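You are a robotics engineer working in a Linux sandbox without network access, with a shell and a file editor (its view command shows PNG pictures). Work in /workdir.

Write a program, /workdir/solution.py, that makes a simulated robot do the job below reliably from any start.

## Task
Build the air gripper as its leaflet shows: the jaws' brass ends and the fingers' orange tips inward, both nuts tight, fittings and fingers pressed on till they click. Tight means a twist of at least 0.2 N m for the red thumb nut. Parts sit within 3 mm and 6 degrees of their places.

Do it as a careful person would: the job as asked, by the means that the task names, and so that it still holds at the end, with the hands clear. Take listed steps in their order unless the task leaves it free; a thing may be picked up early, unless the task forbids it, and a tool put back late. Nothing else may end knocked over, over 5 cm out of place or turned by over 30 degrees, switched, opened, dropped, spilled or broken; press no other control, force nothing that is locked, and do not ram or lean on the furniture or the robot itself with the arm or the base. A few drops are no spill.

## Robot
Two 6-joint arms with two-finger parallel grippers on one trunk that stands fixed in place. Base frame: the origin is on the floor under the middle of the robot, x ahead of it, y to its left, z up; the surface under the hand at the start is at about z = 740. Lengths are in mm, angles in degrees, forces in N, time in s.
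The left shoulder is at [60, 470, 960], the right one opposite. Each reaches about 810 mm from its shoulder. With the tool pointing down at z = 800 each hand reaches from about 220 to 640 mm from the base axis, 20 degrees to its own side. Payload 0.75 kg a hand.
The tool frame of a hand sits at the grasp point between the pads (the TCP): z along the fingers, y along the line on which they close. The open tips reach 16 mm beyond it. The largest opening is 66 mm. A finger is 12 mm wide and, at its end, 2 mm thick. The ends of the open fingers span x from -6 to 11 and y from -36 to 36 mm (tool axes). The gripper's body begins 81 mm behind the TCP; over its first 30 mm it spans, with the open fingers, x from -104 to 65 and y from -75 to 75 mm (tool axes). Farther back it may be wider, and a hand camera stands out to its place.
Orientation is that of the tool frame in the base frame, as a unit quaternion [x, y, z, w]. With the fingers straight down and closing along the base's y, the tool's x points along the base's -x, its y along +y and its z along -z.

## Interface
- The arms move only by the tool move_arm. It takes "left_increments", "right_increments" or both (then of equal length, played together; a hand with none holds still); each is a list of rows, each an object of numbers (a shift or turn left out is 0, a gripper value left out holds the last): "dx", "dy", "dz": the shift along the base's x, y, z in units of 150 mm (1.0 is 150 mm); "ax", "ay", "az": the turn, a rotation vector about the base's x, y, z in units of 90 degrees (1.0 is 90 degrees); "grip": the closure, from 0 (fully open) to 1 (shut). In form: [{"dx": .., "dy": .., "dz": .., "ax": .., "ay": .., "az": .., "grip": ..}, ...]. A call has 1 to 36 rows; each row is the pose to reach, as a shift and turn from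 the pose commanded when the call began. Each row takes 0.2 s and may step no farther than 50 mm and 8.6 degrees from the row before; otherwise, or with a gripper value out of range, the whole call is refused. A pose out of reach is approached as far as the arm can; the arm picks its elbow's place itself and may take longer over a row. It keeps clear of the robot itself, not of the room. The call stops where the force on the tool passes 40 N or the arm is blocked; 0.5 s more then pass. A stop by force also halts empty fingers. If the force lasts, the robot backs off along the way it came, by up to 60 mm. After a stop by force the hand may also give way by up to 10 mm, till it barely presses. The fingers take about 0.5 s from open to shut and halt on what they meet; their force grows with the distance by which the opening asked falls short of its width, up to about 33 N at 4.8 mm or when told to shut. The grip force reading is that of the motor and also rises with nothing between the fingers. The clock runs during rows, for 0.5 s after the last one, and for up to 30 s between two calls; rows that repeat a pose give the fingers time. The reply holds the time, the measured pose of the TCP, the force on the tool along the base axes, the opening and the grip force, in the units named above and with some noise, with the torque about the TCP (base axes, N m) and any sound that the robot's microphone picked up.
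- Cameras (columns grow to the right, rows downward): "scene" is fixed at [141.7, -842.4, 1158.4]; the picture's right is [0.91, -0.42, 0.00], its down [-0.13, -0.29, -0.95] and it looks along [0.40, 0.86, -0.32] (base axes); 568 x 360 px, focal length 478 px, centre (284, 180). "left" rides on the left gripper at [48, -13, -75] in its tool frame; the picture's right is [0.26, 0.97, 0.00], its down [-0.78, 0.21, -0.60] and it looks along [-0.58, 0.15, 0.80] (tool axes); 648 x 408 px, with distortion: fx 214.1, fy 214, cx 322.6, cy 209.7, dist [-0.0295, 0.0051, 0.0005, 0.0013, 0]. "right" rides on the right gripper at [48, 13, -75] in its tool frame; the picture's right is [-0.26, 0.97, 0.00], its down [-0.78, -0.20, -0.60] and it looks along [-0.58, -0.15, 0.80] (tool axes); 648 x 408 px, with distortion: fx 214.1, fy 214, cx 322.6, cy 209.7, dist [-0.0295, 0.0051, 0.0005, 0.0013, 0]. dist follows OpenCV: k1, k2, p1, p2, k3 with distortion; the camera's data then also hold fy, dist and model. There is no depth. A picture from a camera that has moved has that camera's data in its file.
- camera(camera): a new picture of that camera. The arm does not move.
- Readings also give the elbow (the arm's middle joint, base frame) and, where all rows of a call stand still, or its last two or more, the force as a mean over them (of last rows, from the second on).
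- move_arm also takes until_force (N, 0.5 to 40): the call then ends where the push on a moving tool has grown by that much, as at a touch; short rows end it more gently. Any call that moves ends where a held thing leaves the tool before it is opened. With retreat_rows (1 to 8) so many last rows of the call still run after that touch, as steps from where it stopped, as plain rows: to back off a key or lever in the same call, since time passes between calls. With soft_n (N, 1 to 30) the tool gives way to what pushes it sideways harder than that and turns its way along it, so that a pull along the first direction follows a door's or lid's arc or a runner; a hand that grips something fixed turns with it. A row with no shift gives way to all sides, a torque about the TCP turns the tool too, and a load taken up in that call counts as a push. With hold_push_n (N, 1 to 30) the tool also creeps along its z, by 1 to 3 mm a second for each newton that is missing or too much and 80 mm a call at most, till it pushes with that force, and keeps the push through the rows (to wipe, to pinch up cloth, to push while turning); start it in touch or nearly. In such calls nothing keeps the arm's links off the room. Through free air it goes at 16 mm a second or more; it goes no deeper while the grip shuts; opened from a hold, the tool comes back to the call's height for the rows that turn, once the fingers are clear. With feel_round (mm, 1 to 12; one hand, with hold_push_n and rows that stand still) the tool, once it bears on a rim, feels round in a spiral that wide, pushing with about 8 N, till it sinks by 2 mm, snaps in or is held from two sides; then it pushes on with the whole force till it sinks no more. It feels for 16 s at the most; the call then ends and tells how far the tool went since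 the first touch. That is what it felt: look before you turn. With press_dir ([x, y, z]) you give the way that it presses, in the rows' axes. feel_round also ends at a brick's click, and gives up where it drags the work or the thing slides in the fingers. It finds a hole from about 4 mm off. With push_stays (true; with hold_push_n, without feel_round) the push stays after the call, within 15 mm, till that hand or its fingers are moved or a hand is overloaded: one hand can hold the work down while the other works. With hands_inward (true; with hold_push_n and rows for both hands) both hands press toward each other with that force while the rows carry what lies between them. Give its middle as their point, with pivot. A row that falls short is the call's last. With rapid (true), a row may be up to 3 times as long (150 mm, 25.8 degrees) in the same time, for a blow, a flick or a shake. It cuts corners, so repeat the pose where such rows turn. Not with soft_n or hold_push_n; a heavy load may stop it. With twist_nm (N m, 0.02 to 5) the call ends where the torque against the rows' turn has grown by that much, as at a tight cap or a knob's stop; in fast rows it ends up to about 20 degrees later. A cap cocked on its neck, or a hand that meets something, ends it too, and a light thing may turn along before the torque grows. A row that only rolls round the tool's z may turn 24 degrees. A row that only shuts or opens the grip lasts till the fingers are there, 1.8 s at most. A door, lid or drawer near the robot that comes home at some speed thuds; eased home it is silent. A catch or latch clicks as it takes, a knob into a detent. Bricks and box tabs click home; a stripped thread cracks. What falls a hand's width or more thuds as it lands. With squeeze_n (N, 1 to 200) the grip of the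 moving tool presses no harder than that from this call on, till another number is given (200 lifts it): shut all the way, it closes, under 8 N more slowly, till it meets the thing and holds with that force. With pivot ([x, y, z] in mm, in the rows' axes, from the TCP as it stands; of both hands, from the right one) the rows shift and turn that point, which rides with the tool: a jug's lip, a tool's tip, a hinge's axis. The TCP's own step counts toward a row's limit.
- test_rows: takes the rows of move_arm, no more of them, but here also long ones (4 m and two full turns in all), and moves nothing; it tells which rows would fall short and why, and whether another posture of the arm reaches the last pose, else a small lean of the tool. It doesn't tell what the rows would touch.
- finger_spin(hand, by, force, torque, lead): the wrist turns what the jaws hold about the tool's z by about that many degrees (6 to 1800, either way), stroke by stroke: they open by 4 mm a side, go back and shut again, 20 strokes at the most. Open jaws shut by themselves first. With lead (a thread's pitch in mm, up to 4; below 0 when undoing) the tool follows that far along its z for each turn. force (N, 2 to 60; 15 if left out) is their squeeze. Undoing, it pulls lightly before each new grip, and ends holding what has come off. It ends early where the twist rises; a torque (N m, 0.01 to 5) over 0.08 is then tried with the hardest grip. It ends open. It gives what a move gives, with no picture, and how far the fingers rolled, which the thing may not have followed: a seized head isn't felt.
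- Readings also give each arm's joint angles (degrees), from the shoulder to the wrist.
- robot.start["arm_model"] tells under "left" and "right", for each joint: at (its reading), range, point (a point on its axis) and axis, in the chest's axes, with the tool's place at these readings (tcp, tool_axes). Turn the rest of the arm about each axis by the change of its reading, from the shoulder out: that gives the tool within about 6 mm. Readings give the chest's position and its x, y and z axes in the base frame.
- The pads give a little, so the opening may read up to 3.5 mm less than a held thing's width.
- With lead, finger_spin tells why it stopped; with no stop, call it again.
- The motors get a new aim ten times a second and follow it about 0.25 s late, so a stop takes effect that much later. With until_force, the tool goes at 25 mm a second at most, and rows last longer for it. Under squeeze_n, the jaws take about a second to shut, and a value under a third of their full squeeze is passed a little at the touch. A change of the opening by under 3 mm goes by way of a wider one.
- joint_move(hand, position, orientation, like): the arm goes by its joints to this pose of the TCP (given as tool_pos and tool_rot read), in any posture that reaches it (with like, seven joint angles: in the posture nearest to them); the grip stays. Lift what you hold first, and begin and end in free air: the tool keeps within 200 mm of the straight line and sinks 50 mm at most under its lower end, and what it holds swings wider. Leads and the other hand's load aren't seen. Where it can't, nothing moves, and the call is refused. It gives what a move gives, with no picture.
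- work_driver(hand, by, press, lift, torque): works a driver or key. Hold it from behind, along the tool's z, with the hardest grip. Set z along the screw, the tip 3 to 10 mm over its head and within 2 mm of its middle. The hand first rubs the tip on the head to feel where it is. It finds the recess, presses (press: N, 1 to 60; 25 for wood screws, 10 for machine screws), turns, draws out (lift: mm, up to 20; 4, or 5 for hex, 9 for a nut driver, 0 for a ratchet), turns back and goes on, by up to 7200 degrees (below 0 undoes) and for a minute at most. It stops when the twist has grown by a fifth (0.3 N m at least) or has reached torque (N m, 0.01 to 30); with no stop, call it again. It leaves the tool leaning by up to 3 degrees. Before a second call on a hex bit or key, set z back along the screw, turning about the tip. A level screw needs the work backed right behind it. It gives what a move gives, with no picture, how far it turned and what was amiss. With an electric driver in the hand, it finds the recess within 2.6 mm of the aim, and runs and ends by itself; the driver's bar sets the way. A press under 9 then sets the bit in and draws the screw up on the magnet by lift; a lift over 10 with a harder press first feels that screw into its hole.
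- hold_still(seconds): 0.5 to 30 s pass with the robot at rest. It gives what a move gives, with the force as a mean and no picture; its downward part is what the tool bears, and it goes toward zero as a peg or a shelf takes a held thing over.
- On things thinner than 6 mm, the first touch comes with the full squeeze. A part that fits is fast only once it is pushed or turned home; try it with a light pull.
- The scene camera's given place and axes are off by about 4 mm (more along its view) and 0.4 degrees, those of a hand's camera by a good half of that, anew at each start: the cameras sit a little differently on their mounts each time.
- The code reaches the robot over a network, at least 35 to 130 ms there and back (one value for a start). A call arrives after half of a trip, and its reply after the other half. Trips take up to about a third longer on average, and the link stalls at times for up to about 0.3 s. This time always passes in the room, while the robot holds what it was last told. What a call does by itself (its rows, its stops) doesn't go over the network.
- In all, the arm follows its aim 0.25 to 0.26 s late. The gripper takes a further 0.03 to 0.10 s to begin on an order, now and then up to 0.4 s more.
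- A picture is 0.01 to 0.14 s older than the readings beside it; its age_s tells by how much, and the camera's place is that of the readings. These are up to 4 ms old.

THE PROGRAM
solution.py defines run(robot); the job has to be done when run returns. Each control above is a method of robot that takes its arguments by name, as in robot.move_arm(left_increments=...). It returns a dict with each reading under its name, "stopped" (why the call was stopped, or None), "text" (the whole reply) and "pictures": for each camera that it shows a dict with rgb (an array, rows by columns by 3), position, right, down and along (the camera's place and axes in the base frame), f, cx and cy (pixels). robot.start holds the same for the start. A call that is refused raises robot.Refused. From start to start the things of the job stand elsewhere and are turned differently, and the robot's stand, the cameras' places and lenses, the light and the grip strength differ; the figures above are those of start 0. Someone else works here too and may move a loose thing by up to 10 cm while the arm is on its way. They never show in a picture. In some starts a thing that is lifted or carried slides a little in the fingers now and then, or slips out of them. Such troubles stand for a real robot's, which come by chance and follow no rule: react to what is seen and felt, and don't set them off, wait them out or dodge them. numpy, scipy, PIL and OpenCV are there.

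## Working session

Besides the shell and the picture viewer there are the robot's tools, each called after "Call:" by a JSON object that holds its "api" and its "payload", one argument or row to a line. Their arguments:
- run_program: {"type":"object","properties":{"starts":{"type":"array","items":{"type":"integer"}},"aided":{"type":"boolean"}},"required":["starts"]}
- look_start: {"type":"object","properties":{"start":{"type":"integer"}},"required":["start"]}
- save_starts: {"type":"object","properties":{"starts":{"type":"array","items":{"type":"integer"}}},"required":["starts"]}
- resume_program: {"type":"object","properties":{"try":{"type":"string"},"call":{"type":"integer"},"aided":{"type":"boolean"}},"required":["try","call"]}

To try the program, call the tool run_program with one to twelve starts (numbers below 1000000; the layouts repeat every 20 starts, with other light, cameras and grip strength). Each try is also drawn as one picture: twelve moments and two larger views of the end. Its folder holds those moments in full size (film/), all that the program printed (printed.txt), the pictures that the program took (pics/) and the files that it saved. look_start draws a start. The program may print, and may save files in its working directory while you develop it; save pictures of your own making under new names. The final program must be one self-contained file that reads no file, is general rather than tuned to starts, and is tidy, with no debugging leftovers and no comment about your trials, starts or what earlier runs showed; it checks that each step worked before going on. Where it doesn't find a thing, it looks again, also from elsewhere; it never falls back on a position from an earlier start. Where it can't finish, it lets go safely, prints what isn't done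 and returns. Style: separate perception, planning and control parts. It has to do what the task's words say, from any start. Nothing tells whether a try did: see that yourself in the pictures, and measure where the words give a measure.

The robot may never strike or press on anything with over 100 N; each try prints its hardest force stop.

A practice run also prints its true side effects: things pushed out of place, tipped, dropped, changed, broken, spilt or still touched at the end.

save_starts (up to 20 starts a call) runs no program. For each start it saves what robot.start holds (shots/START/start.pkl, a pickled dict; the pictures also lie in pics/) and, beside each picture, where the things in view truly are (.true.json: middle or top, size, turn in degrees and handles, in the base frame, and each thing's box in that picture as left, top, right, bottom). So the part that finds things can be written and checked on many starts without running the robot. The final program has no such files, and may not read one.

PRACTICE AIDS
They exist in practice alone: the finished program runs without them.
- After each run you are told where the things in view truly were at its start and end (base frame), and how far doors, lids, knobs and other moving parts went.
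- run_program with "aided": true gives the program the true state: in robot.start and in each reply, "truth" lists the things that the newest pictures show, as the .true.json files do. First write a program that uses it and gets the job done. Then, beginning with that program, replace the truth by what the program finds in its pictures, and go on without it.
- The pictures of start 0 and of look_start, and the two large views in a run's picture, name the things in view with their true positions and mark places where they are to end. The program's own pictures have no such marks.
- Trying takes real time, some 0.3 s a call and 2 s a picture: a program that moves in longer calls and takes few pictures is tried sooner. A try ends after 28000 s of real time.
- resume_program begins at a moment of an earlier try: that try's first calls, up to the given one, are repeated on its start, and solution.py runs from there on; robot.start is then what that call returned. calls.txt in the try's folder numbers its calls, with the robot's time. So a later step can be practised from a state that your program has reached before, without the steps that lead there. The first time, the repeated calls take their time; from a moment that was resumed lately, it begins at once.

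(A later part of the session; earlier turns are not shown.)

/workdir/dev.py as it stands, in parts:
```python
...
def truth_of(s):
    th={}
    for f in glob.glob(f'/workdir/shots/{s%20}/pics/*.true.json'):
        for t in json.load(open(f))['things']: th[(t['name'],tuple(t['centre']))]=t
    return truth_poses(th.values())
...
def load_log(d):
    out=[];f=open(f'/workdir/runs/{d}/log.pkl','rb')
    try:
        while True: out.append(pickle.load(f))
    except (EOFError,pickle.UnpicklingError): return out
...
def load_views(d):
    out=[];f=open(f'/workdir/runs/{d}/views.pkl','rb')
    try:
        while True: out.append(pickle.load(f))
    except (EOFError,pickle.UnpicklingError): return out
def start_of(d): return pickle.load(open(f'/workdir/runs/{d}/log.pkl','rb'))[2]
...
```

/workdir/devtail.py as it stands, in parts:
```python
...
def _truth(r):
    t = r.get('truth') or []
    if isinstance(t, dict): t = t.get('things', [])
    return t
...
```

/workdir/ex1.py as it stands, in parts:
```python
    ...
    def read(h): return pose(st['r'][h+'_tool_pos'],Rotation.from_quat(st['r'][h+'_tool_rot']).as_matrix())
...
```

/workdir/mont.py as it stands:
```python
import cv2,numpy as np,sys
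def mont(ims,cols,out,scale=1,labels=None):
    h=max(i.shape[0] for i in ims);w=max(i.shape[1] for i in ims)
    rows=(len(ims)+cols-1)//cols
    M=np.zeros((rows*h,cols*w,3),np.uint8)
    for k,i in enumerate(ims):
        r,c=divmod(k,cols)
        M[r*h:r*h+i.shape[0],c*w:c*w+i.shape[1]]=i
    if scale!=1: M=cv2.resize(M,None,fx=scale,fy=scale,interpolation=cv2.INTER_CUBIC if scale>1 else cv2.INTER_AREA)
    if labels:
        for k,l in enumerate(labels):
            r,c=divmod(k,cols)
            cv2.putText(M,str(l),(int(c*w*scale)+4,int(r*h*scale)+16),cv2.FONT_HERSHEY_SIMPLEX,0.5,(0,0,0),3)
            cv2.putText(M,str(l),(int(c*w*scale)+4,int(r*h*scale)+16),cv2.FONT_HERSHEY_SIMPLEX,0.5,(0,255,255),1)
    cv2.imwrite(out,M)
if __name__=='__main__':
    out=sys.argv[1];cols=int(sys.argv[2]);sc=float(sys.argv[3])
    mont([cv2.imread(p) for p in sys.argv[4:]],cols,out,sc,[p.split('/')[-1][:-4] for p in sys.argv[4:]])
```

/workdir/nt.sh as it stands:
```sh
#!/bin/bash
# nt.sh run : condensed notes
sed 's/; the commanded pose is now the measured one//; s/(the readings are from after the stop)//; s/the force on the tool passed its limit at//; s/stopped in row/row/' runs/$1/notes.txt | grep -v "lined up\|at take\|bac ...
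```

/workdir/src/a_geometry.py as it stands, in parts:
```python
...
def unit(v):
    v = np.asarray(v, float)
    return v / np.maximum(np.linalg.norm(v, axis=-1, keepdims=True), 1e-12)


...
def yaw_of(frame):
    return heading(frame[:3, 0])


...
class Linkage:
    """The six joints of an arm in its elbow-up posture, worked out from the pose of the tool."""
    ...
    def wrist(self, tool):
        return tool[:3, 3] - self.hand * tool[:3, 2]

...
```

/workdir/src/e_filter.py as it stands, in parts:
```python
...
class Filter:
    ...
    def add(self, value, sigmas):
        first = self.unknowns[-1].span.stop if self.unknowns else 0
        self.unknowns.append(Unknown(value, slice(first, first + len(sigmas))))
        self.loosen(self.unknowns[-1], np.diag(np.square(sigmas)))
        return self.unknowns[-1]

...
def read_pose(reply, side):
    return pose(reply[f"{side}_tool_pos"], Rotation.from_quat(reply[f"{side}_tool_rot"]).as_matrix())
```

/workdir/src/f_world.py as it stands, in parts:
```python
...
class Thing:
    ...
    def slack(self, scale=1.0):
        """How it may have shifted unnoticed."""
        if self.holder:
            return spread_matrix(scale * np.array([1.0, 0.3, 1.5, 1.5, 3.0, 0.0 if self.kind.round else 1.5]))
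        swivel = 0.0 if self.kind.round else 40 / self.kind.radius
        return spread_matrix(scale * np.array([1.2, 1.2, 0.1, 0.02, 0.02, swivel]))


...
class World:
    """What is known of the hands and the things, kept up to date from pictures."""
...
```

```bash
cd /workdir && cat > t13.py <<'E'
from dev import *
rows=[]
for d in sorted(glob.glob('runs/01[0-5]_*')):
    d=d[5:]
    try: L=load_log(d)
    except Exception as e: continue
    if not L or len(L[0])<3: continue
    lk=Linkage(L[0][2],'right')
    for l in L[1:]:
        if len(l)<4: continue
        n,kw,r,c=l
        if 'right_increments' not in kw: continue
        T=read_pose(r,'right');s=lk.slack(T);rad=unit(lk.wrist(T)-lk.shoulder);F=np.array(r['right_ft_force'])
        rows.append((s,F@rad,bool(r['stopped'] and 'force' in r['stopped']),d,c))
S=np.array([r[0] for r in rows]);F=np.array([r[1] for r in rows])
for a,b in ((0,6),(6,9),(9,12),(12,15),(15,18),(18,22),(22,26),(26,32),(32,40),(40,60),(60,100),(100,300)):
    m=(S>=a)&(S<b)
    if m.any(): print(a,b,m.sum(),np.percentile(F[m],[0,5,95,100]))
for r in rows:
    if r[2]: print(r)
print(lk.upper_arm,lk.forearm,lk.hand)
E
python3 t13.py
```

```text
0 6 19 [-21.5 -19.3  18.7  19.8]
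6 9 33 [-24.  -22.8   4.5   9.7]
9 12 23 [-21.9 -21.5  13.1  18.9]
12 15 31 [-25.  -20.3  22.8  25.4]
15 18 96 [-22.4 -20.7  23.7  24.9]
18 22 109 [-21.1 -19.6  23.   24.5]
22 26 171 [-29.8 -18.8  21.7  24.1]
26 32 398 [-30.1 -18.7  22.2  24.6]
32 40 366 [-31.2 -16.7  16.8  21.7]
40 60 1002 [-29.9 -16.4  18.4  27. ]
60 100 235 [-13.5 -11.   11.2  18.8]
100 300 447 [-15.2  -8.9   3.6  13. ]
(np.float64(16.392922038800407), np.float64(-7.385953954091136), True, '010_start0', 190)
(np.float64(26.441117666058858), np.float64(-9.844973024138028), True, '010_start0', 218)
(np.float64(26.913822219880103), np.float64(-0.16224063643761566), True, '010_start0', 234)
(np.float64(7.071375562164462), np.float64(9.719997675777714), True, '010_start0', 264)
(np.float64(38.28332419571416), np.float64(-9.84445223332356), True, '010_start0', 296)
(np.float64(27.32815207589499), np.float64(-10.028456717926494), True, '010_start0', 314)
(np.float64(18.46521820378416), np.float64(-9.089470570692663), True, '010_start0', 343)
(np.float64(19.02059320624778), np.float64(4.655225005519213), True, '010_start0', 345)
(np.float64(11.760348092723575), np.float64(-13.125118679372672), True, '011_start0', 136)
(np.float64(28.297391136154374), np.float64(-16.52421364678935), True, '011_start4', 59)
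(np.float64(37.61857245282533), np.float64(1.6210524745556634), True, '011_start4', 61)
(np.float64(41.2045047536044), np.float64(-4.339769118279392), True, '011_start4', 62)
(np.float64(41.48407568504092), np.float64(-2.338441502172493), True, '011_start4', 63)
(np.float64(43.14032755114522), np.float64(3.586033644359987), True, '011_start4', 64)
(np.float64(65.23959525460418), np.float64(9.010175412498212), True, '012_start4', 186)
(np.float64(35.82561758995507), np.float64(3.1194504178893387), True, '012_start5', 136)
(np.float64(35.97830724157245), np.float64(4.4046437132965295), True, '012_start5', 141)
(np.float64(35.61547499710434), np.float64(5.062924634426836), True, '012_start5', 146)
(np.float64(35.98095146964886), np.float64(5.284505718882208), True, '012_start5', 151)
(np.float64(34.88880783998309), np.float64(0.010161960556501093), True, '012_start5', 156)
(np.float64(84.85062077482462), np.float64(0.564861910558482), True, '013_start0', 50)
(np.float64(84.41125701307135), np.float64(-0.3343861388189079), True, '013_start0', 57)
(np.float64(84.78040557894917), np.float64(-0.3459727568665055), True, '013_start0', 64)
(np.float64(83.28861803076973), np.float64(0.4665134010396456), True, '013_start0', 85)
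(np.float64(82.72583495421429), np.float64(3.5865450943107047), True, '013_start0', 93)
(np.float64(82.65083224807302), np.float64(4.500913272332083), True, '013_start0', 101)
(np.float64(65.32060141602392), np.float64(0.22941176254648174), True, '013_start0', 122)
(np.float64(45.35864792513826), np.float64(2.0573849256810086), True, '013_start5', 75)
(np.float64(40.132079338455014), np.float64(12.816343939303028), True, '013_start5', 80)
(np.float64(38.84053053346611), np.float64(3.8921489796415583), True, '013_start5', 85)
(np.float64(55.32078223568692), np.float64(3.200594382578962), True, '013_start5', 103)
(np.float64(52.91781341054195), np.float64(6.472119996078889), True, '013_start5', 109)
(np.float64(50.34414575160383), np.float64(3.6180316786710973), True, '013_start5', 114)
(np.float64(44.055824969861646), np.float64(2.845301064948666), True, '013_start5', 132)
(np.float64(37.48881703558925), np.float64(1.5929501603617526), True, '013_start5', 137)
(np.float64(35.877447245834105), np.float64(4.892411237027292), True, '013_start5', 142)
(np.float64(35.400510062250305), np.float64(8.025736490354731), True, '013_start5', 147)
(np.float64(34.82700454229234), np.float64(6.417336860148784), True, '013_start5', 152)
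(np.float64(34.894578475054004), np.float64(4.269434466054947), True, '013_start5', 156)
(np.float64(35.38004280789414), np.float64(4.7499837889700025), True, '014_start0', 83)
(np.float64(36.4743550944936), np.float64(9.275211836669477), True, '014_start0', 112)
(np.float64(12.218916008181395), np.float64(-0.726573614456249), True, '015_start101', 209)
(np.float64(12.212782092913244), np.float64(6.543057900289596), True, '015_start101', 214)
305.85398477051103 299.98456626966663 199.71627374853563
```

```bash
cd /workdir && cat t1.py; grep -h WORLD runs/*/notes.txt | grep -o "leaflet [^;]*;" | sort | uniq | head -40; cat shots/1/pics/*scene.true.json | head -c 2500; for d in runs/*/; do grep -H WORLD $d/notes.txt 2>/dev/null | grep -o "^runs/[0-9a-z_]*\|leaflet [^;]*;" | tr '\n' ' '; done
```

```text
from dev import *
ims=[]
for s in map(int,sys.argv[1:]):
    st=pickle.load(open(f'shots/{s}/start.pkl','rb'));L=[l for l in pickle.load(open(f'runs/004_start{s}/log.pkl','rb')) if l[0]=='cam' and l[2]!='fing']
    W=World(st);tr=truth_of(s);t0=time.time()
    for _,h,tag,shot,rd in L:
        W.hands[h].width=rd[h+'_grip_width'];t=time.time();v=W.take_in(shot,h);t1=time.time()
        before=set(W.known())
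        if h=='left':
            if not W.one('board').known:
                W.find(v,'board')
                if W.one('board').known: W.fill_nests(v)
        else:
            W.find(v,'body');W.find_leaflet(v)
            for n in ('guide','cover')+(('finger','jaw') if tag=='loose' else ()): W.find(v,n)
        if len(sys.argv)<4: print(h,tag,round(t1-t,2),round(time.time()-t1,2),W.hands[h].calibrations,' '.join(f"{'*' if t not in before else ''}{t.kind.name}:{t.support:.2f}" for t in W.things if t in v.seen),'| miss',[t.kind.name for t in W.known() if t.misses])
        ims.append(show(W,v))
    print(s,round(time.time()-t0,1),'; '.join(f"{t.kind.name} {versus(t,tr).round(0).astype(int) if t.known else 'NONE'} {t.support:.2f}".replace('  ',' ') for t in W.things))
    print(W.hands['right'].joints.value,W.hands['left'].joints.value,gap(W.hands['right'].mount.value,W.hands['right'].told_mount))
mont(ims[:8],3,'v/a.png')
leaflet [ 715 -136  740] 1 0.55;
leaflet [ 716 -135  740] 1 0.55;
leaflet [ 718 -131  740] -2 0.80;
leaflet [ 718 -133  740] 2 0.55;
leaflet [ 724 -114  740] 1 0.71;
leaflet [680  16 740] -9 0.47;
leaflet [710 -82 740] -1 0.61;
leaflet [711 -83 740] -1 0.64;
leaflet [715 -90 740] -1 0.62;
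leaflet [715 -90 740] -1 0.63;
leaflet [717 -88 740] -0 0.62;
leaflet [718 -90 740] -0 0.63;
leaflet [719 -88 740] -0 0.63;
leaflet [719 -88 740] -0 0.64;
leaflet [720 -88 740] -0 0.64;
{"time_s": 0.0, "things": [{"name": "gripper piston", "centre": [487.0, 112.0, 773.0], "size": [26.0, 26.0, 35.0], "yaw": 88.0, "tilt": 0, "foot_top_z": [756.0, 791.0], "box": [252, 189, 264, 206]}, {"name": "jaw guide", "centre": [395.0, -315.0, 748.0], "size": [132.0, 48.0, 16.0], "yaw": -56.0, "tilt": 0, "foot_top_z": [740.0, 756.0], "box": [224, 280, 312, 332]}, {"name": "blue cover plate", "centre": [535.0, -372.0, 754.0], "size": [132.0, 48.0, 5.0], "yaw": -84.0, "tilt": 0, "foot_top_z": [752.0, 757.0], "box": [334, 281, 411, 334]}, {"name": "sliding jaw", "centre": [624.0, -133.0, 755.0], "size": [26.0, 16.0, 31.0], "yaw": 93.0, "tilt": 0, "foot_top_z": [740.0, 771.0], "box": [349, 228, 362, 247]}, {"name": "yellow sensor", "centre": [369.0, 171.0, 766.0], "size": [13.0, 13.0, 44.0], "yaw": 88.0, "tilt": 0, "foot_top_z": [744.0, 788.0], "box": [201, 187, 207, 200]}, {"name": "sliding jaw", "centre": [604.0, -301.0, 755.0], "size": [26.0, 16.0, 31.0], "yaw": -66.0, "tilt": 0, "foot_top_z": [740.0, 771.0], "box": [378, 267, 397, 289]}, {"name": "yellow sensor", "centre": [429.0, 169.0, 766.0], "size": [13.0, 13.0, 44.0], "yaw": 88.0, "tilt": 0, "foot_top_z": [744.0, 788.0], "box": [226, 186, 232, 200]}, {"name": "gripper finger", "centre": [677.0, -223.0, 766.0], "size": [30.0, 19.0, 52.0], "yaw": -88.0, "tilt": 0, "foot_top_z": [740.0, 792.0], "box": [395, 230, 413, 264]}, {"name": "air fitting", "centre": [367.0, 116.0, 761.0], "size": [14.0, 14.0, 32.0], "yaw": 88.0, "tilt": 0, "foot_top_z": [745.0, 777.0]}, {"name": "red thumb nut", "centre": [366.0, 61.0, 769.0], "size": [26.0,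 26.0, 27.0], "yaw": 88.0, "tilt": 0, "foot_top_z": [756.0, 783.0], "box": [203, 203, 215, 218]}, {"name": "gripper finger", "centre": [743.0, -336.0, 766.0], "size": [30.0, 19.0, 52.0], "yaw": 94.0, "tilt": 0, "foot_top_z": [740.0, 792.0], "box": [462, 250, 487, 285]}, {"name": "air fitting", "centre": [427.0, 114.0, 761.0], "size": [14.0, 14.0, 32.0], "yaw": 88.0, "tilt": 0, "foot_top_z": [745.0, 777.0], "box": [229, 197, 236, 207]}, {"name": "red thumb nut", "centre": [425.0, 59.0, 769.0], "size": [26.0, 26.0, 27.0], "yaw": 88.0, "tilt": 0, "foot_top_z": [756.0, 783.0], "box": [231, 201, 242, 215]}, {"name": "kit board", "centre": [427.0, 114.0, 752.0], "size": [160.0, 180.0, 24.0], "yaw": -92.0, "tilt": 0, "foot_top_z": [740.0, 764.0], "box": [191, 193, 279, 229]}, {"name": "plate rest", "centre": [535.0, -372.0, 746.0], "size": [100.0, 60.0, 12.0], "yaw": -84.0, "tilt"runs/007_start0 leaflet [718 -90 740] -0 0.63; runs/009_start0 leaflet [717 -88 740] -0 0.62; runs/011_start0 leaflet [719 -88 740] -0 0.63; runs/011_start2 leaflet [ 724 -114  740] 1 0.71; runs/011_start4 leaflet [715 -90 740] -1 0.62; runs/012_start1 leaflet [711 -83 740] -1 0.64; runs/012_start4 leaflet [715 -90 740] -1 0.62; runs/012_start5 leaflet [ 716 -135  740] 1 0.55; runs/013_start0 leaflet [719 -88 740] -0 0.64; runs/013_start4 leaflet [715 -90 740] -1 0.62; runs/013_start5 leaflet [ 718 -133  740] 2 0.55; runs/014_start0 leaflet [720 -88 740] -0 0.64; runs/014_start4 leaflet [715 -90 740] -1 0.63; runs/014_start5 leaflet [ 715 -136  740] 1 0.55; runs/015_start101 leaflet [710 -82 740] -1 0.61; runs/015_start109 leaflet [ 718 -131  740] -2 0.80; runs/015_start119 leaflet [680  16 740] -9 0.47; 
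```

```bash
cd /workdir && cat > t14.py <<'E'
from dev import *
for s in range(20):
    tr=truth_of(s)
    print(s,' '.join(f"{n[:3]}({T[0,3]:.0f},{T[1,3]:.0f},{yaw_of(T):.0f})" for n,T in sorted(tr,key=lambda x:x[0]) if n in('jaw','finger','guide','cover','board')))
E
python3 t14.py; ls runs | tr '\n' ' '; python3 - <<'E'
import json,glob
print({t['name'] for f in glob.glob('/workdir/shots/*/pics/*.true.json') for t in json.load(open(f))['things']})
E
```

```text
0 boa(479,100,23) cov(494,-328,9) fin(637,-281,5) fin(650,-363,175) gui(401,-202,12) jaw(615,-202,-174) jaw(563,-354,27)
1 boa(427,114,-2) cov(535,-372,6) fin(677,-229,2) fin(743,-330,-176) gui(395,-315,34) jaw(624,-130,-177) jaw(605,-304,24)
2 boa(437,67,33) cov(524,-309,5) fin(601,-264,-14) fin(553,-406,-171) gui(377,-335,-32) jaw(655,-167,-165) jaw(598,-385,-33)
3 boa(416,119,-4) cov(538,-309,18) fin(658,-258,-6) fin(677,-326,-178) gui(378,-220,14) jaw(672,-149,-151) jaw(610,-239,14)
4 boa(406,30,38) cov(543,-308,-9) fin(665,-163,-15) fin(616,-387,-153) gui(348,-252,24) jaw(613,-231,-179) jaw(618,-291,-22)
5 boa(528,139,-20) cov(462,-316,0) fin(648,-213,-7) fin(676,-283,164) gui(349,-275,-20) jaw(586,-294,-174) jaw(606,-375,-32)
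6 cov(547,-340,-24) fin(678,-280,3) fin(650,-355,-178) gui(445,-294,10) jaw(669,-206,-159) jaw(631,-267,-10)
7 boa(451,120,21) cov(508,-317,25) fin(655,-156,13) fin(684,-253,174) gui(383,-273,5) jaw(619,-195,172) jaw(655,-207,-31)
8 boa(394,90,-15) cov(462,-309,-18) fin(588,-276,-37) fin(686,-326,179) gui(358,-314,-9) jaw(574,-328,-141) jaw(541,-281,5)
9 boa(509,109,-7) cov(508,-365,12) fin(620,-137,11) fin(571,-262,-175) gui(367,-245,15) jaw(682,-167,-164) jaw(591,-342,10)
10 boa(415,66,-1) cov(524,-325,-24) fin(695,-230,-1) fin(653,-317,-148) gui(402,-219,12) jaw(608,-252,-167) jaw(604,-343,6)
11 boa(510,144,30) cov(449,-331,-16) fin(620,-307,10) fin(554,-267,161) gui(329,-251,12) jaw(636,-223,-170) jaw(538,-359,32)
12 boa(529,71,-8) cov(507,-358,-1) fin(640,-307,8) fin(624,-403,-176) gui(366,-236,19) jaw(568,-297,-169) jaw(623,-356,29)
13 boa(433,79,15) cov(535,-352,-2) fin(630,-193,-3) fin(647,-252,-153) gui(387,-245,-13) jaw(609,-260,176) jaw(620,-370,-9)
14 boa(461,119,27) cov(545,-309,-23) fin(666,-286,7) fin(633,-365,176) gui(333,-233,-32) jaw(658,-186,158) jaw(620,-308,-15)
15 boa(425,118,2) cov(526,-351,-3) fin(628,-181,-1) fin(586,-407,175) gui(424,-345,6) jaw(607,-255,-137) jaw(636,-374,39)
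16 boa(515,114,-16) cov(524,-306,-10) fin(640,-282,1) fin(619,-393,-167) gui(416,-199,7) jaw(628,-129,152) jaw(636,-340,30)
17 boa(464,122,16) cov(565,-341,0) fin(667,-280,-24) fin(691,-359,-176) gui(442,-372,-5) jaw(647,-209,-144) jaw(632,-354,24)
18 boa(434,63,17) cov(538,-348,13) fin(634,-223,-29) fin(695,-305,163) gui(413,-309,-29) jaw(629,-278,-174) jaw(623,-362,24)
19 boa(433,119,-23) cov(492,-370,2) fin(571,-286,9) fin(578,-370,-165) gui(317,-199,42) jaw(532,-240,170) jaw(747,-270,-12)
002_start0 003_start0 004_start1 004_start10 004_start2 004_start3 004_start4 004_start5 004_start6 004_start7 004_start8 004_start9 005_start0 005_start1 006_start0 007_start0 008_start0 008_start21 008_start42 009_start0 010_start0 011_start0 011_start2 011_start4 012_start1 012_start4 012_start5 013_start0 013_start4 013_start5 014_start0 014_start4 014_start5 015_start101 015_start109 015_start119 {'steel shaft', 'red thumb nut', 'jaw guide', 'gripper finger', 'air fitting', 'plate rest', 'blue cover plate', 'kit board', 'yellow sensor', 'sliding jaw', 'gripper leaflet', 'gripper piston'}
```

View /workdir/runs/015_start119/film.png

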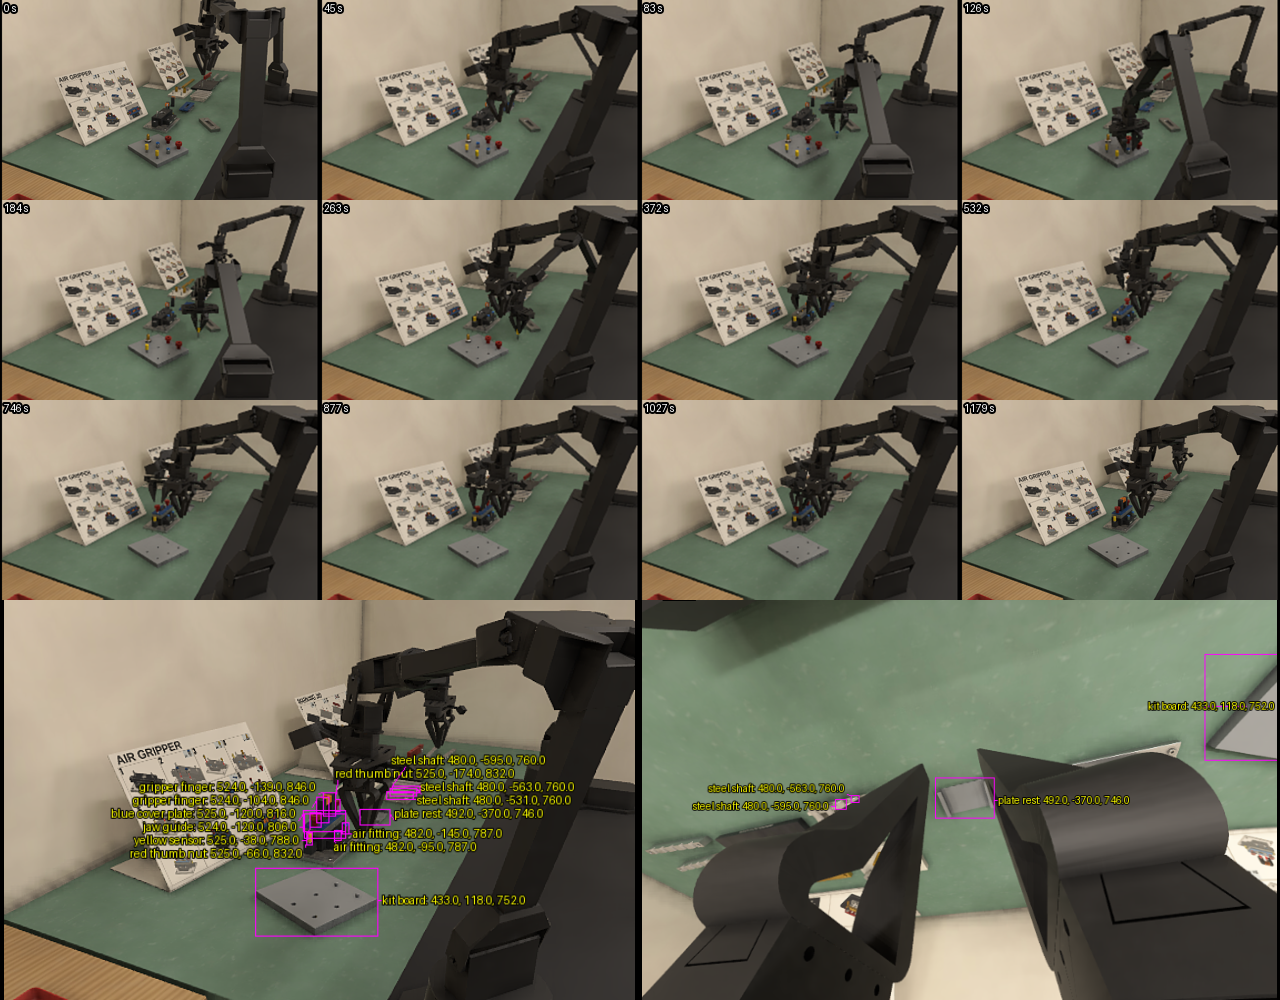

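```bash
cd /workdir && python3 - <<'E'
import json,glob
for s in range(20):
    print(s,{(tuple(t['centre']),t['yaw'],tuple(t['size'])) for f in glob.glob(f'/workdir/shots/{s}/pics/*.true.json') for t in json.load(open(f))['things'] if 'leaflet' in t['name']})
E
cat > t15.py <<'E'
from dev import *
for d in ['015_start101','015_start109','015_start119','014_start0','014_start4','014_start5']:
    S=set()
    for v in load_views(d):
        for t in v['truth']:
            if 'leaflet' in t['name']: S.add((tuple(t['centre']),t['yaw']))
    print(d,S)
E
python3 t15.py; python3 t1.py 3 6 7 8 10 2>&1 | grep -o "^[0-9]* [0-9.]* body\|leaflet \[[^;]*;"
```

```text
0 set()
1 set()
2 set()
3 set()
4 set()
5 set()
6 set()
7 set()
8 set()
9 set()
10 set()
11 set()
12 set()
13 set()
14 set()
15 set()
16 {((758.0, -14.0, 873.0), -89.0, (420.0, 193.0, 265.0))}
17 set()
18 set()
19 set()
015_start101 {((809.0, -72.0, 873.0), -90.0)}
015_start109 {((814.0, -128.0, 873.0), -91.0)}
015_start119 {((777.0, -4.0, 873.0), -98.0), ((771.0, -4.0, 873.0), -99.0)}
014_start0 {((812.0, -86.0, 873.0), -90.0)}
014_start4 {((811.0, -92.0, 873.0), -92.0)}
014_start5 {((813.0, -124.0, 873.0), -88.0)}
3 21.4 body
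leaflet [ 708 -100 740  1] 0.64;
6 23.1 body
leaflet [ 730 -103 740  -1] 0.65;
7 22.8 body
leaflet [ 730 -123 740  0] 0.67;
8 14.7 body
leaflet [ 723 -128 740  -2] 0.73;
10 16.6 body
leaflet [ 726 -119 740  0] 0.59;
```

```bash
cd /workdir && cat > t15.py <<'E'
from dev import *
last=None
for l in load_log('015_start119')[1:]:
    for t in _truth(l[2]):
        if 'leaflet' in t['name'] and (t['centre'],t['yaw'])!=last: last=(t['centre'],t['yaw']);print(l[3],t)
E
python3 t15.py; ./nt.sh 015_start119 | grep "PLAN\|SETB\|!!" | cut -c1-150
```

```text
[18 59s] PLAN fitting left lean 5 yaw 142 [330. -50.] 6
[30 83s] PLAN fitting right lean 0 yaw -120 seat 2
[48 112s]    !! move_arm  heard: snap
[51 114s] PLAN fitting left lean 5 yaw 142 [330. -50.] 6
[63 137s] PLAN fitting right lean 0 yaw -120 seat 1
[80 164s]    !! move_arm  heard: snap
[83 166s] PLAN sensor left lean 5 yaw 142 [330. -50.] 6
[95 190s] PLAN sensor right lean 20 yaw -120 seat 40
[117 228s] PLAN sensor left lean 5 yaw 142 [330. -50.] 6
[129 252s] PLAN sensor right lean 0 yaw -120 seat 2
[152 286s] PLAN piston left lean 5 yaw 142 [330. -50.] 6
[164 310s] PLAN piston right lean 4 yaw -120 seat 15
[184 342s] PLAN guide right lean 4 yaw -48 seat 22
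[205 375s] PLAN jaw right lean 8 yaw -99 seat 35
[220 400s] SETBACK in deliver the jaw catches on its way in
[231 410s] PLAN jaw right lean 55 yaw 168 [ 400. -240.] 95
[243 437s] PLAN jaw right lean 0 yaw -150 seat 7
[261 465s] PLAN cover right lean 8 yaw -88 seat 23
[280 494s] PLAN nut right lean 20 yaw -113 seat 21
[334 684s]    !! move_arm row 12 (right hand): the torque grew by the amount asked
[365 713s] PLAN nut right lean 20 yaw -128 seat 22
[602 1111s] PLAN finger right lean 16 yaw -74 seat 29
[619 1142s]    !! move_arm  heard: snap
[622 1146s] PLAN finger right lean 4 yaw -81 seat 13
[637 1171s]    !! move_arm  heard: snapTraceback (most recent call last):
  File "/workdir/t15.py", line 4, in <module>
    for t in _truth(l[2]):
             ^^^^^^
NameError: name '_truth' is not defined
```

```bash
cd /workdir && cat > t15.py <<'E'
exec(open('/workdir/dev.py').read())
last=None
ev=[(l[3],_truth(l[2])) for l in load_log('015_start119')[1:]]+[(v['call'],v['truth']) for v in load_views('015_start119')]
for c,tr in sorted(ev,key=lambda e:e[0]):
    for t in tr:
        if 'leaflet' in t['name'] and (t['centre'],t['yaw'])!=last: last=(t['centre'],t['yaw']);print(c,t)
E
python3 t15.py; ./nt.sh 015_start119 | sed -n '/^\[205 /,/^\[243 /p' | cut -c1-150
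```

```text
5 {'name': 'gripper leaflet', 'centre': [771.0, -4.0, 873.0], 'size': [420.0, 193.0, 265.0], 'yaw': -99.0, 'tilt': 0, 'foot_top_z': [740.0, 1005.0]}
234 {'name': 'gripper leaflet', 'centre': [772.0, -3.0, 873.0], 'size': [420.0, 193.0, 265.0], 'yaw': -99.0, 'tilt': 0, 'foot_top_z': [740.0, 1005.0]}
235 {'name': 'gripper leaflet', 'centre': [773.0, -4.0, 873.0], 'size': [420.0, 193.0, 265.0], 'yaw': -99.0, 'tilt': 0, 'foot_top_z': [740.0, 1005.0]}
236 {'name': 'gripper leaflet', 'centre': [777.0, -4.0, 873.0], 'size': [420.0, 193.0, 265.0], 'yaw': -98.0, 'tilt': 0, 'foot_top_z': [740.0, 1005.0]}
[205 375s] rise guide 0.46 [-0.5 -0.2 -0.6  0.   0.5  0.2]
[205 375s] SEATED guide -0.6149663150849847
[205 375s] PLAN jaw right lean 8 yaw -99 seat 35
[207 380s]    sight jaw 0.48  est-true [3.8 0.9 0.2] z 740 tilt 0/0
[210 385s] closed 11.2 19.8 [ 0.3  0.3 -0.6  0.  -0.2 -0.1]
[212 386s]    sight jaw(held) 0.35  est-true [ 3.9  0.8 -0.6] z 763 tilt 1/1
[212 386s] in hand [-1.1  0.1  0.4 -0.2 -0.6  0.1]
[214 390s]    sight jaw(held) 0.38  est-true [ 4.2  0.7 -0.8] z 826 tilt 1/0
[214 390s] in hand [-1.2  0.2  0.3 -0.1 -0.7  0.5]
[216 392s]    sight jaw(held) 0.36  est-true [ 4.1  1.5 -1. ] z 821 tilt 1/0
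[216 392s] in hand [-1.2  0.2  0.3  0.1 -0.6  0.7]
[219 396s] sunk to 7.0 [ 0.5  1.1 -3.3  0.2 -0.1  0.1] [-16.9 -12.7  -0.6]
[220 400s] STIRRED [ 0.4 -3.  -4.6 -0.2  0.2 -0.1] [10.1  7.4 -1.7]
[220 400s] SETBACK in deliver the jaw catches on its way in
[223 402s]    sight jaw(held) 0.37  est-true [ 3.4  1.6 -0.7] z 823 tilt 1/0
[223 402s] in hand [-1.1  0.2  0.2  0.4 -0.4  0.8]
[226 406s] sunk to 7.0 [ 0.4  0.1 -1.   0.1 -0.   0.1] [1.8 1.  3.1]
[227 406s] sunk to 2.0 [ 0.6 -0.3  1.5  0.2 -0.6  0.1] [-15.7 -12.   -0.1]
[228 407s] sunk to -3.0 [ 0.1 -1.1 -3.6 -0.1 -0.4  0.1] [-0.3 -0.3  4.8]
[231 410s] rise jaw 0.34 [ 0.4 -0.1  1.7  0.7  0.3  0.2]
[231 410s] SEATED jaw 1.690899748626066
[231 410s] PLAN jaw right lean 55 yaw 168 [ 400. -240.] 95
[233 418s]    sight jaw 0.44  est-true [ 2.7 -0.   0.2] z 740 tilt 0/0
[236 422s]    ?? NEW PLACE gripper leaflet [777.0, -4.0, 873.0] yaw -98.0 tilt 0 [740.0, 1005.0]
[237 423s] closed 11.2 20.1 [-0.1 -0.1 -2.5 -0.6  0.6  0.3]
[240 430s]    sight jaw(held) 0.38  est-true [2.7 1.  0.2] z 768 tilt 2/3
[240 430s] in hand [ 0.8  0.   1.4 -0.7  0.1 -0.1]
[241 434s] down, off [ 0.5  1.4 -1.5  0.3  0.2  0.5] [-4.8 -6.2  9.2]
[243 437s] PLAN jaw right lean 0 yaw -150 seat 7
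```

```bash
cd /workdir && for r in 015_start109 015_start119; do echo $r; grep "wrenched\|turned\|TIGHT\|back \[" runs/$r/notes.txt | cut -c1-215 | grep -v "back" ; done
```

```text
015_start109
[312 588s] turned 296  height 7.4 twist 0.05 [14.1  9.4 -2.7] 24.4 [ 0.6  2.   2.6 -0.9 -2.2 -0.2] (77, 839.0)
[316 612s] turned 296  height 6.4 twist 0.05 [14.5 10.1 -0.3] 24.1 [-0.9 -0.4 -0.6 -0.9 -1.7 -0.5] (137, 838.0)
[320 633s] turned 296  height 5.3 twist -0.0 [15.3 12.1  0.5] 24.3 [-0.6 -0.2  0.7 -0.9 -1.7  0.1] (-163, 837.0)
[324 653s] turned 296  height 4.3 twist 0.03 [15.9 11.   1.3] 24.2 [-0.3  0.   1.1 -0.9 -1.6 -0.2] (-103, 836.0)
[328 675s] turned 296  height 3.3 twist 0.06 [15.   9.1  0.2] 24.1 [-0.6 -0.1  1.1 -0.9 -2.2 -0.3] (-43, 835.0)
[332 696s] turned 295  height 2.3 twist 0.01 [11.8  9.  -0.5] 24.4 [-0.4  0.1  1.  -0.8 -1.6 -0.8] (17, 834.0)
[336 720s] turned 296  height 1.2 twist 0.05 [16.  11.5 -0.5] 24.1 [-0.7 -0.5  0.5 -0.8 -2.  -0.2] (77, 833.0)
[340 731s] turned 31 RESISTS height 0.2 twist -0.12 [-5.8 -3.8 -0.3] 24.6 [ -0.6  -1.8  -4.2   0.9   0.5 -72.5] (55, 832.0)
[354 744s] wrenched 0.15 0.23 0.16 0.09 0.06 0.17 0.28 0.31 0.34 0.43 0.45 0.42 [-10.4  -6.3   0.8] 23.7 [ 1.   0.3  2.3  2.  -0.  -3.3] (35, 832.0)
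[362 754s] wrenched -0.02 0.15 0.41 0.44 0.50 [-5.1 -3.5 10.5] 24.3 [ 0.5  0.6 -3.9  0.9  0.  -7.4] (33, 832.0)
[365 757s] TIGHT 2 0.9061487584098131 (33, 832.0)
[387 800s] turned 112  height 7.4 twist -0.12 [-13.  -15.5  -1.1] 24.7 [ 0.7 -0.5  3.3  3.3 -0.9  0.3] (-89, 839.0)
[389 810s] turned 112  height 7.0 twist -0.14 [-11.9 -14.2   1.2] 24.7 [-0.7 -0.4  0.6  3.1 -0.9 -0.1] (157, 839.0)
[391 820s] turned 112  height 6.6 twist -0.1 [-12.9 -15.7   0.8] 25.2 [-0.9 -0.5  0.7  3.  -1.   0.3] (43, 839.0)
[393 830s] turned 112  height 6.2 twist -0.13 [-10.3 -13.3  -0.8] 24.7 [-0.6 -0.3  0.4  3.1 -0.7  0. ] (-67, 838.0)
[395 839s] turned 112  height 5.8 twist -0.16 [-12.4 -14.3   0.9] 24.6 [-0.5 -0.2  0.5  3.  -0.9  0. ] (-179, 838.0)
[397 849s] turned 112  height 5.5 twist -0.14 [-10.7 -14.6  -0.5] 24.7 [-1.3 -0.3  0.3  2.6 -0.9  0.2] (65, 837.0)
[399 859s] turned 112  height 5.1 twist -0.11 [-14.7 -15.8   0.4] 24.9 [ 0.2 -0.6  0.9  3.3 -1.   0.2] (-51, 837.0)
[401 869s] turned 112  height 4.7 twist -0.15 [-12.  -15.2   0. ] 25.1 [ 0.2 -0.2  0.8  2.6 -0.9 -0. ] (-163, 837.0)
[403 879s] turned 112  height 4.3 twist -0.12 [-10.6 -13.7  -0.5] 24.5 [-0.4 -0.3  0.7  2.9 -1.1  0.1] (89, 836.0)
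[405 889s] turned 112  height 3.9 twist -0.14 [-13.2 -15.2   1. ] 24.4 [-0.5 -0.5 -0.3  2.9 -0.8  0.1] (-27, 836.0)
[407 899s] turned 112  height 3.5 twist -0.03 [-10.7 -13.1   0.2] 24.8 [-1.  -0.2  0.3  3.  -1.2 -0.1] (-142, 835.0)
[409 909s] turned 112  height 3.1 twist -0.18 [-11.3 -13.1   0.2] 25.0 [-0.2 -0.5  0.6  2.9 -1.   0.2] (107, 835.0)
[411 918s] turned 112  height 2.7 twist -0.09 [-11.8 -13.3  -1.1] 24.3 [ 0.5 -0.8  0.9  2.8 -1.  -0.4] (-1, 835.0)
[413 927s] turned 112  height 2.3 twist -0.12 [-13.4 -16.3   2.2] 24.4 [-0.5 -0.5  0.5  3.1 -1.   0.5] (-118, 834.0)
[415 937s] turned 112  height 2.0 twist -0.11 [-13.2 -14.9   0.3] 24.9 [-0.6 -0.5  0.5  3.1 -0.9  0.3] (125, 834.0)
[417 947s] turned 112  height 1.6 twist -0.18 [-12.6 -14.5  -0.1] 25.0 [-1.  -0.4 -0.1  2.6 -0.9  0.2] (12, 833.0)
[419 957s] turned 112  height 1.2 twist -0.11 [-12.2 -14.6   1. ] 24.4 [ 0.2 -0.4  0.3  3.  -1.2 -0.1] (-94, 833.0)
[421 967s] turned 112  height 0.8 twist -0.14 [-12.2 -13.6  -0.3] 24.5 [-0.9 -0.4  0.   2.9 -1.   0.1] (152, 833.0)
[423 977s] turned 112  height 0.4 twist -0.06 [-11.5 -14.1  -0.5] 24.4 [-1.8  0.1  1.   3.1 -0.7 -0.4] (57, 832.0)
[425 982s] turned 0 RESISTS height 0.0 twist 0.05 [0.6 1.3 1.3] 24.3 [ -1.7   0.6   0.5   1.   -0.3 -47.9] (57, 832.0)
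[439 995s] wrenched 0.23 0.20 0.15 0.08 0.03 0.04 0.27 0.35 0.34 0.37 0.28 0.05 [-16. -16.   5.] 24.5 [ 3.1  0.7  1.7  1.9  0.3 -1.1] (50, 832.0)
[454 1010s] wrenched 0.22 0.33 0.27 0.17 0.18 0.11 0.01 0.17 0.28 0.30 0.23 0.18 [-11.8 -13.3   0.1] 24.9 [-0.5 -0.3 -0.2  1.8  0.5 -1.8] (48, 832.0)
[457 1013s] TIGHT 2 0.48677573507518446 (48, 832.0)
015_start119
[306 548s] turned 296  height 7.4 twist 0.06 [ 6.4  4.  -3. ] 24.4 [ 0.4  1.9  2.1 -0.4 -1.6 -0.3] (47, 839.0)
[310 568s] turned 296  height 6.4 twist 0.03 [16.9 10.7  0. ] 24.6 [-0.4  0.2  1.4 -0.9 -1.8 -0.2] (110, 838.0)
[314 589s] turned 296  height 5.3 twist 0.04 [12.  8.  0.] 25.0 [-0.5  0.6  1.  -0.4 -2.2  0.2] (174, 837.0)
[318 610s] turned 296  height 4.3 twist 0.02 [ 8.2  3.9 -1.3] 25.1 [-0.2 -0.3  0.9 -1.  -1.4 -0.1] (-120, 836.0)
[322 630s] turned 296  height 3.3 twist 0.02 [16.7 11.   0.2] 24.6 [-0.7 -0.2  1.  -0.6 -1.4 -0.3] (-46, 835.0)
[326 651s] turned 296  height 2.3 twist 0.01 [19.  13.2  1.1] 24.3 [-0.7 -0.6  0.6 -0.9 -1.8  0. ] (17, 834.0)
[330 671s] turned 296  height 1.2 twist 0.03 [17.9 11.8 -0.4] 24.6 [-0.4  0.4  0.8 -0.9 -2.  -0.5] (78, 833.0)
[334 684s] turned 75 RESISTS height 0.2 twist -0.23 [3.8 3.2 0.4] 24.3 [ -2.4  -0.8  -3.9   1.4  -0.1 -28.8] (21, 832.0)
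[348 697s] wrenched 0.15 0.14 0.12 0.09 0.09 0.21 0.29 0.27 0.38 0.24 0.24 0.11 [-3.7 -1.8  0.7] 24.3 [ 3.4  0.3  0.3  1.7 -0.2 -1. ] (12, 832.0)
[362 710s] wrenched 0.25 0.30 0.32 0.29 0.24 0.31 0.12 0.04 0.18 0.25 0.21 0.12 [-3.  -0.9  0.2] 24.5 [ 3.4  0.   0.   0.7 -0.3 -1. ] (10, 832.0)
[365 713s] TIGHT 2 0.22090876586287322 (10, 832.0)
[387 754s] turned 96  height 7.4 twist -0.02 [-10.  -12.2  -1.9] 24.7 [ 1.  -1.   3.6  3.1 -0.5  0.1] (-84, 839.0)
[389 762s] turned 96  height 7.1 twist -0.05 [-15.6 -16.5   0.4] 24.6 [-0.8 -0.7  1.9  3.3 -0.7 -0.4] (-175, 839.0)
[391 771s] turned 96  height 6.7 twist -0.08 [-13.7 -14.2  -1.1] 24.4 [ 0.3 -0.9  1.1  2.6 -0.6 -0.4] (97, 839.0)
[393 779s] turned 96  height 6.4 twist -0.07 [-11.9 -12.4  -0.5] 24.9 [-0.8 -0.6 -0.9  2.8  0.  -0.1] (3, 839.0)
[395 787s] turned 95  height 6.1 twist -0.03 [-12.3 -13.7  -1.8] 24.9 [ 1.4 -0.6  1.   3.  -0.5 -0.5] (-91, 838.0)
[397 795s] turned 96  height 5.7 twist 0.0 [-11.1 -13.2  -1.6] 25.1 [-0.8 -0.5 -0.1  2.6 -0.4 -0.2] (173, 838.0)
[399 805s] turned 96  height 5.4 twist -0.11 [-12.7 -13.3  -1.2] 24.8 [-0.6 -0.6  0.4  2.8 -0.3 -0.1] (73, 837.0)
[401 814s] turned 96  height 5.1 twist -0.06 [ -9.  -11.4  -1.8] 24.5 [-0.6 -0.7 -0.2  2.5 -0.1  0.3] (-23, 837.0)
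[403 822s] turned 95  height 4.7 twist -0.1 [-11.9 -13.3  -0.7] 24.5 [ 0.3 -0.8  0.   2.7 -0.6 -0.6] (-113, 837.0)
[405 831s] turned 96  height 4.4 twist -0.02 [-14.3 -15.4  -0.7] 24.4 [ 0.2 -0.7  0.7  3.4 -0.8 -0.2] (156, 837.0)
[407 839s] turned 96  height 4.1 twist -0.09 [-13.4 -15.5   0.8] 25.2 [-1.5 -0.6  0.3  2.9 -0.2  0. ] (61, 836.0)
[409 847s] turned 96  height 3.7 twist -0.05 [-14.8 -14.8   0.1] 24.9 [-0.1 -0.8 -0.   3.3 -0.5 -0.5] (-34, 836.0)
[411 856s] turned 96  height 3.4 twist -0.07 [-11.7 -14.2  -1.4] 25.4 [-1.4 -0.5 -0.   3.  -0.2  0. ] (-132, 836.0)
[413 864s] turned 96  height 3.1 twist -0.07 [ -9.9 -12.7  -1.7] 24.4 [ 0.1 -0.4  0.7  2.7 -0.3 -0.3] (130, 835.0)
[415 873s] turned 96  height 2.7 twist -0.12 [ -9.8 -11.3  -0.1] 24.6 [-1.5 -0.2 -1.   2.2 -0.1 -0.1] (36, 835.0)
[417 881s] turned 95  height 2.4 twist -0.08 [-13.2 -15.8   0. ] 24.6 [ 0.9 -0.9  1.   3.1 -0.7 -0.7] (-54, 835.0)
[419 890s] turned 95  height 2.1 twist -0.06 [-12.2 -14.2  -1. ] 24.4 [-0.2 -0.9  1.1  2.9 -0.8 -0.5] (-145, 834.0)
[421 898s] turned 96  height 1.7 twist -0.06 [ -7.9 -10.9  -2.5] 24.5 [ 0.  -0.4 -0.6  2.4 -0.5 -0.2] (126, 834.0)
[423 906s] turned 96  height 1.4 twist -0.07 [-14.9 -15.2   0.1] 24.4 [ 0.1 -0.6  0.1  2.7 -0.7 -0.2] (36, 834.0)
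[425 915s] turned 96  height 1.1 twist -0.04 [-12.6 -14.1  -0.7] 24.6 [-0.3 -0.8 -0.2  2.7 -0.4 -0.3] (-55, 833.0)
[427 924s] turned 96  height 0.8 twist -0.04 [-12.3 -13.4   0.6] 24.6 [-0.3 -0.5  0.5  2.9 -0.6 -0.4] (-146, 833.0)
[429 933s] turned 96  height 0.4 twist -0.07 [-11.2 -12.8   0.2] 25.2 [-1.2 -0.4  0.   2.6 -0.6  0. ] (117, 833.0)
[431 940s] turned 63  height 0.1 twist 0.09 [ -9.9 -10.5  -2.8] 24.4 [-0.8 -0.5  0.9  2.3  0.5 -1.3] (56, 832.0)
[445 954s] wrenched 0.14 0.18 0.19 0.11 0.12 0.10 -0.02 0.11 0.18 0.21 0.30 0.22 [-13.4 -14.    0.3] 24.9 [ 2.1  0.4 -0.   2.2  0.8 -1.7] (42, 832.0)
[459 968s] wrenched -0.00 0.09 0.14 0.24 0.14 0.18 0.07 0.02 -0.01 0.10 0.21 0.21 [-13.5 -13.8  -0.8] 24.6 [-0.7 -0.7 -0.1  1.9  0.7 -2. ] (40, 832.0)
[473 982s] wrenched 0.02 0.04 0.17 0.22 0.22 0.17 0.04 0.11 0.01 0.12 0.13 0.26 [-13.3 -12.6   0.8] 24.7 [-0.7 -0.8 -0.7  1.8  0.8 -1.9] (39, 832.0)
[487 996s] wrenched 0.02 0.02 0.13 0.26 0.29 0.19 0.23 0.23 0.15 0.24 0.30 0.27 [-22.7 -20.7   4.9] 23.6 [ 6.4  1.8  0.7  3.  -0.7 -2.5] (37, 832.0)
[501 1010s] wrenched 0.04 0.01 0.05 0.20 0.27 0.20 0.16 0.10 0.03 0.00 0.06 0.26 [-9.3 -9.6  0.9] 24.7 [-0.4 -0.3 -0.6  1.7  0.7 -1.4] (36, 832.0)
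[515 1024s] wrenched 0.14 0.03 0.05 0.16 0.27 0.32 0.17 0.10 0.09 0.01 0.08 0.20 [-14.4 -14.2  -0.5] 24.8 [ 0.7 -0.   0.8  2.   0.3 -1.9] (36, 832.0)
[529 1038s] wrenched 0.02 0.06 0.00 0.10 0.22 0.20 0.15 0.08 0.02 -0.01 0.01 0.18 [-16.  -14.7   1.6] 24.0 [ 0.7 -0.2 -0.5  1.9  0.5 -1.9] (35, 832.0)
[543 1052s] wrenched 0.11 0.10 -0.00 0.13 0.18 0.17 0.15 0.13 0.06 0.06 0.05 0.17 [-13.9 -12.9  -1.2] 24.5 [-1.7 -0.9 -0.2  2.2  0.8 -1.3] (35, 832.0)
[557 1066s] wrenched 0.07 0.08 0.03 0.15 0.20 0.21 0.19 0.09 0.11 0.02 0.01 0.19 [-13.1 -12.2   0.9] 24.4 [-0.3 -0.5 -1.5  1.7  0.9 -1.3] (34, 832.0)
[571 1080s] wrenched 0.07 0.05 0.05 0.09 0.17 0.25 0.19 0.10 0.07 0.01 0.03 0.09 [-14.2 -12.6   0.7] 24.4 [ 0.8 -0.2  0.2  1.8  0.8 -1.3] (34, 832.0)
[585 1094s] wrenched 0.08 0.08 0.02 0.09 0.20 0.34 0.11 0.14 0.13 0.04 0.03 0.09 [-13.7 -13.8  -0.4] 24.4 [ 0.7 -0.1  0.4  1.8  0.3 -1.2] (33, 832.0)
[599 1107s] wrenched 0.09 0.08 -0.00 0.10 0.22 0.33 0.28 0.07 0.09 0.09 0.07 0.11 [-13.5 -12.8  -0.1] 24.3 [ 1.  -0.1 -0.2  2.   0.6 -0.7] (33, 832.0)
[602 1111s] TIGHT 2 0.09409267170917701 (33, 832.0)
```

```bash
cd /workdir && cat > t16.py <<'E'
exec(open('/workdir/dev.py').read())
for d in ['015_start101','015_start109','015_start119']:
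    V=load_views(d);W=World(start_of(d));names=[t.kind.name for t in W.things];prev=[0]*len(names);out=[]
    for v in V:
        m=[t['misses'] for t in v['world']['things']]
        for i,(a,b) in enumerate(zip(prev,m)):
            if b>a: out.append(f"{v['call']}:{names[i]}{'*' if False else ''}{b}")
        prev=m
    print(d,len(V),len(out),' '.join(out))
E
python3 t16.py
```

```text
015_start101 51 2 23:leaflet1 34:leaflet2
015_start109 89 1 308:fitting1
015_start119 90 7 240:cover1 261:guide1 263:leaflet1 263:nut1 302:fitting1 604:cover1 604:nut1
```

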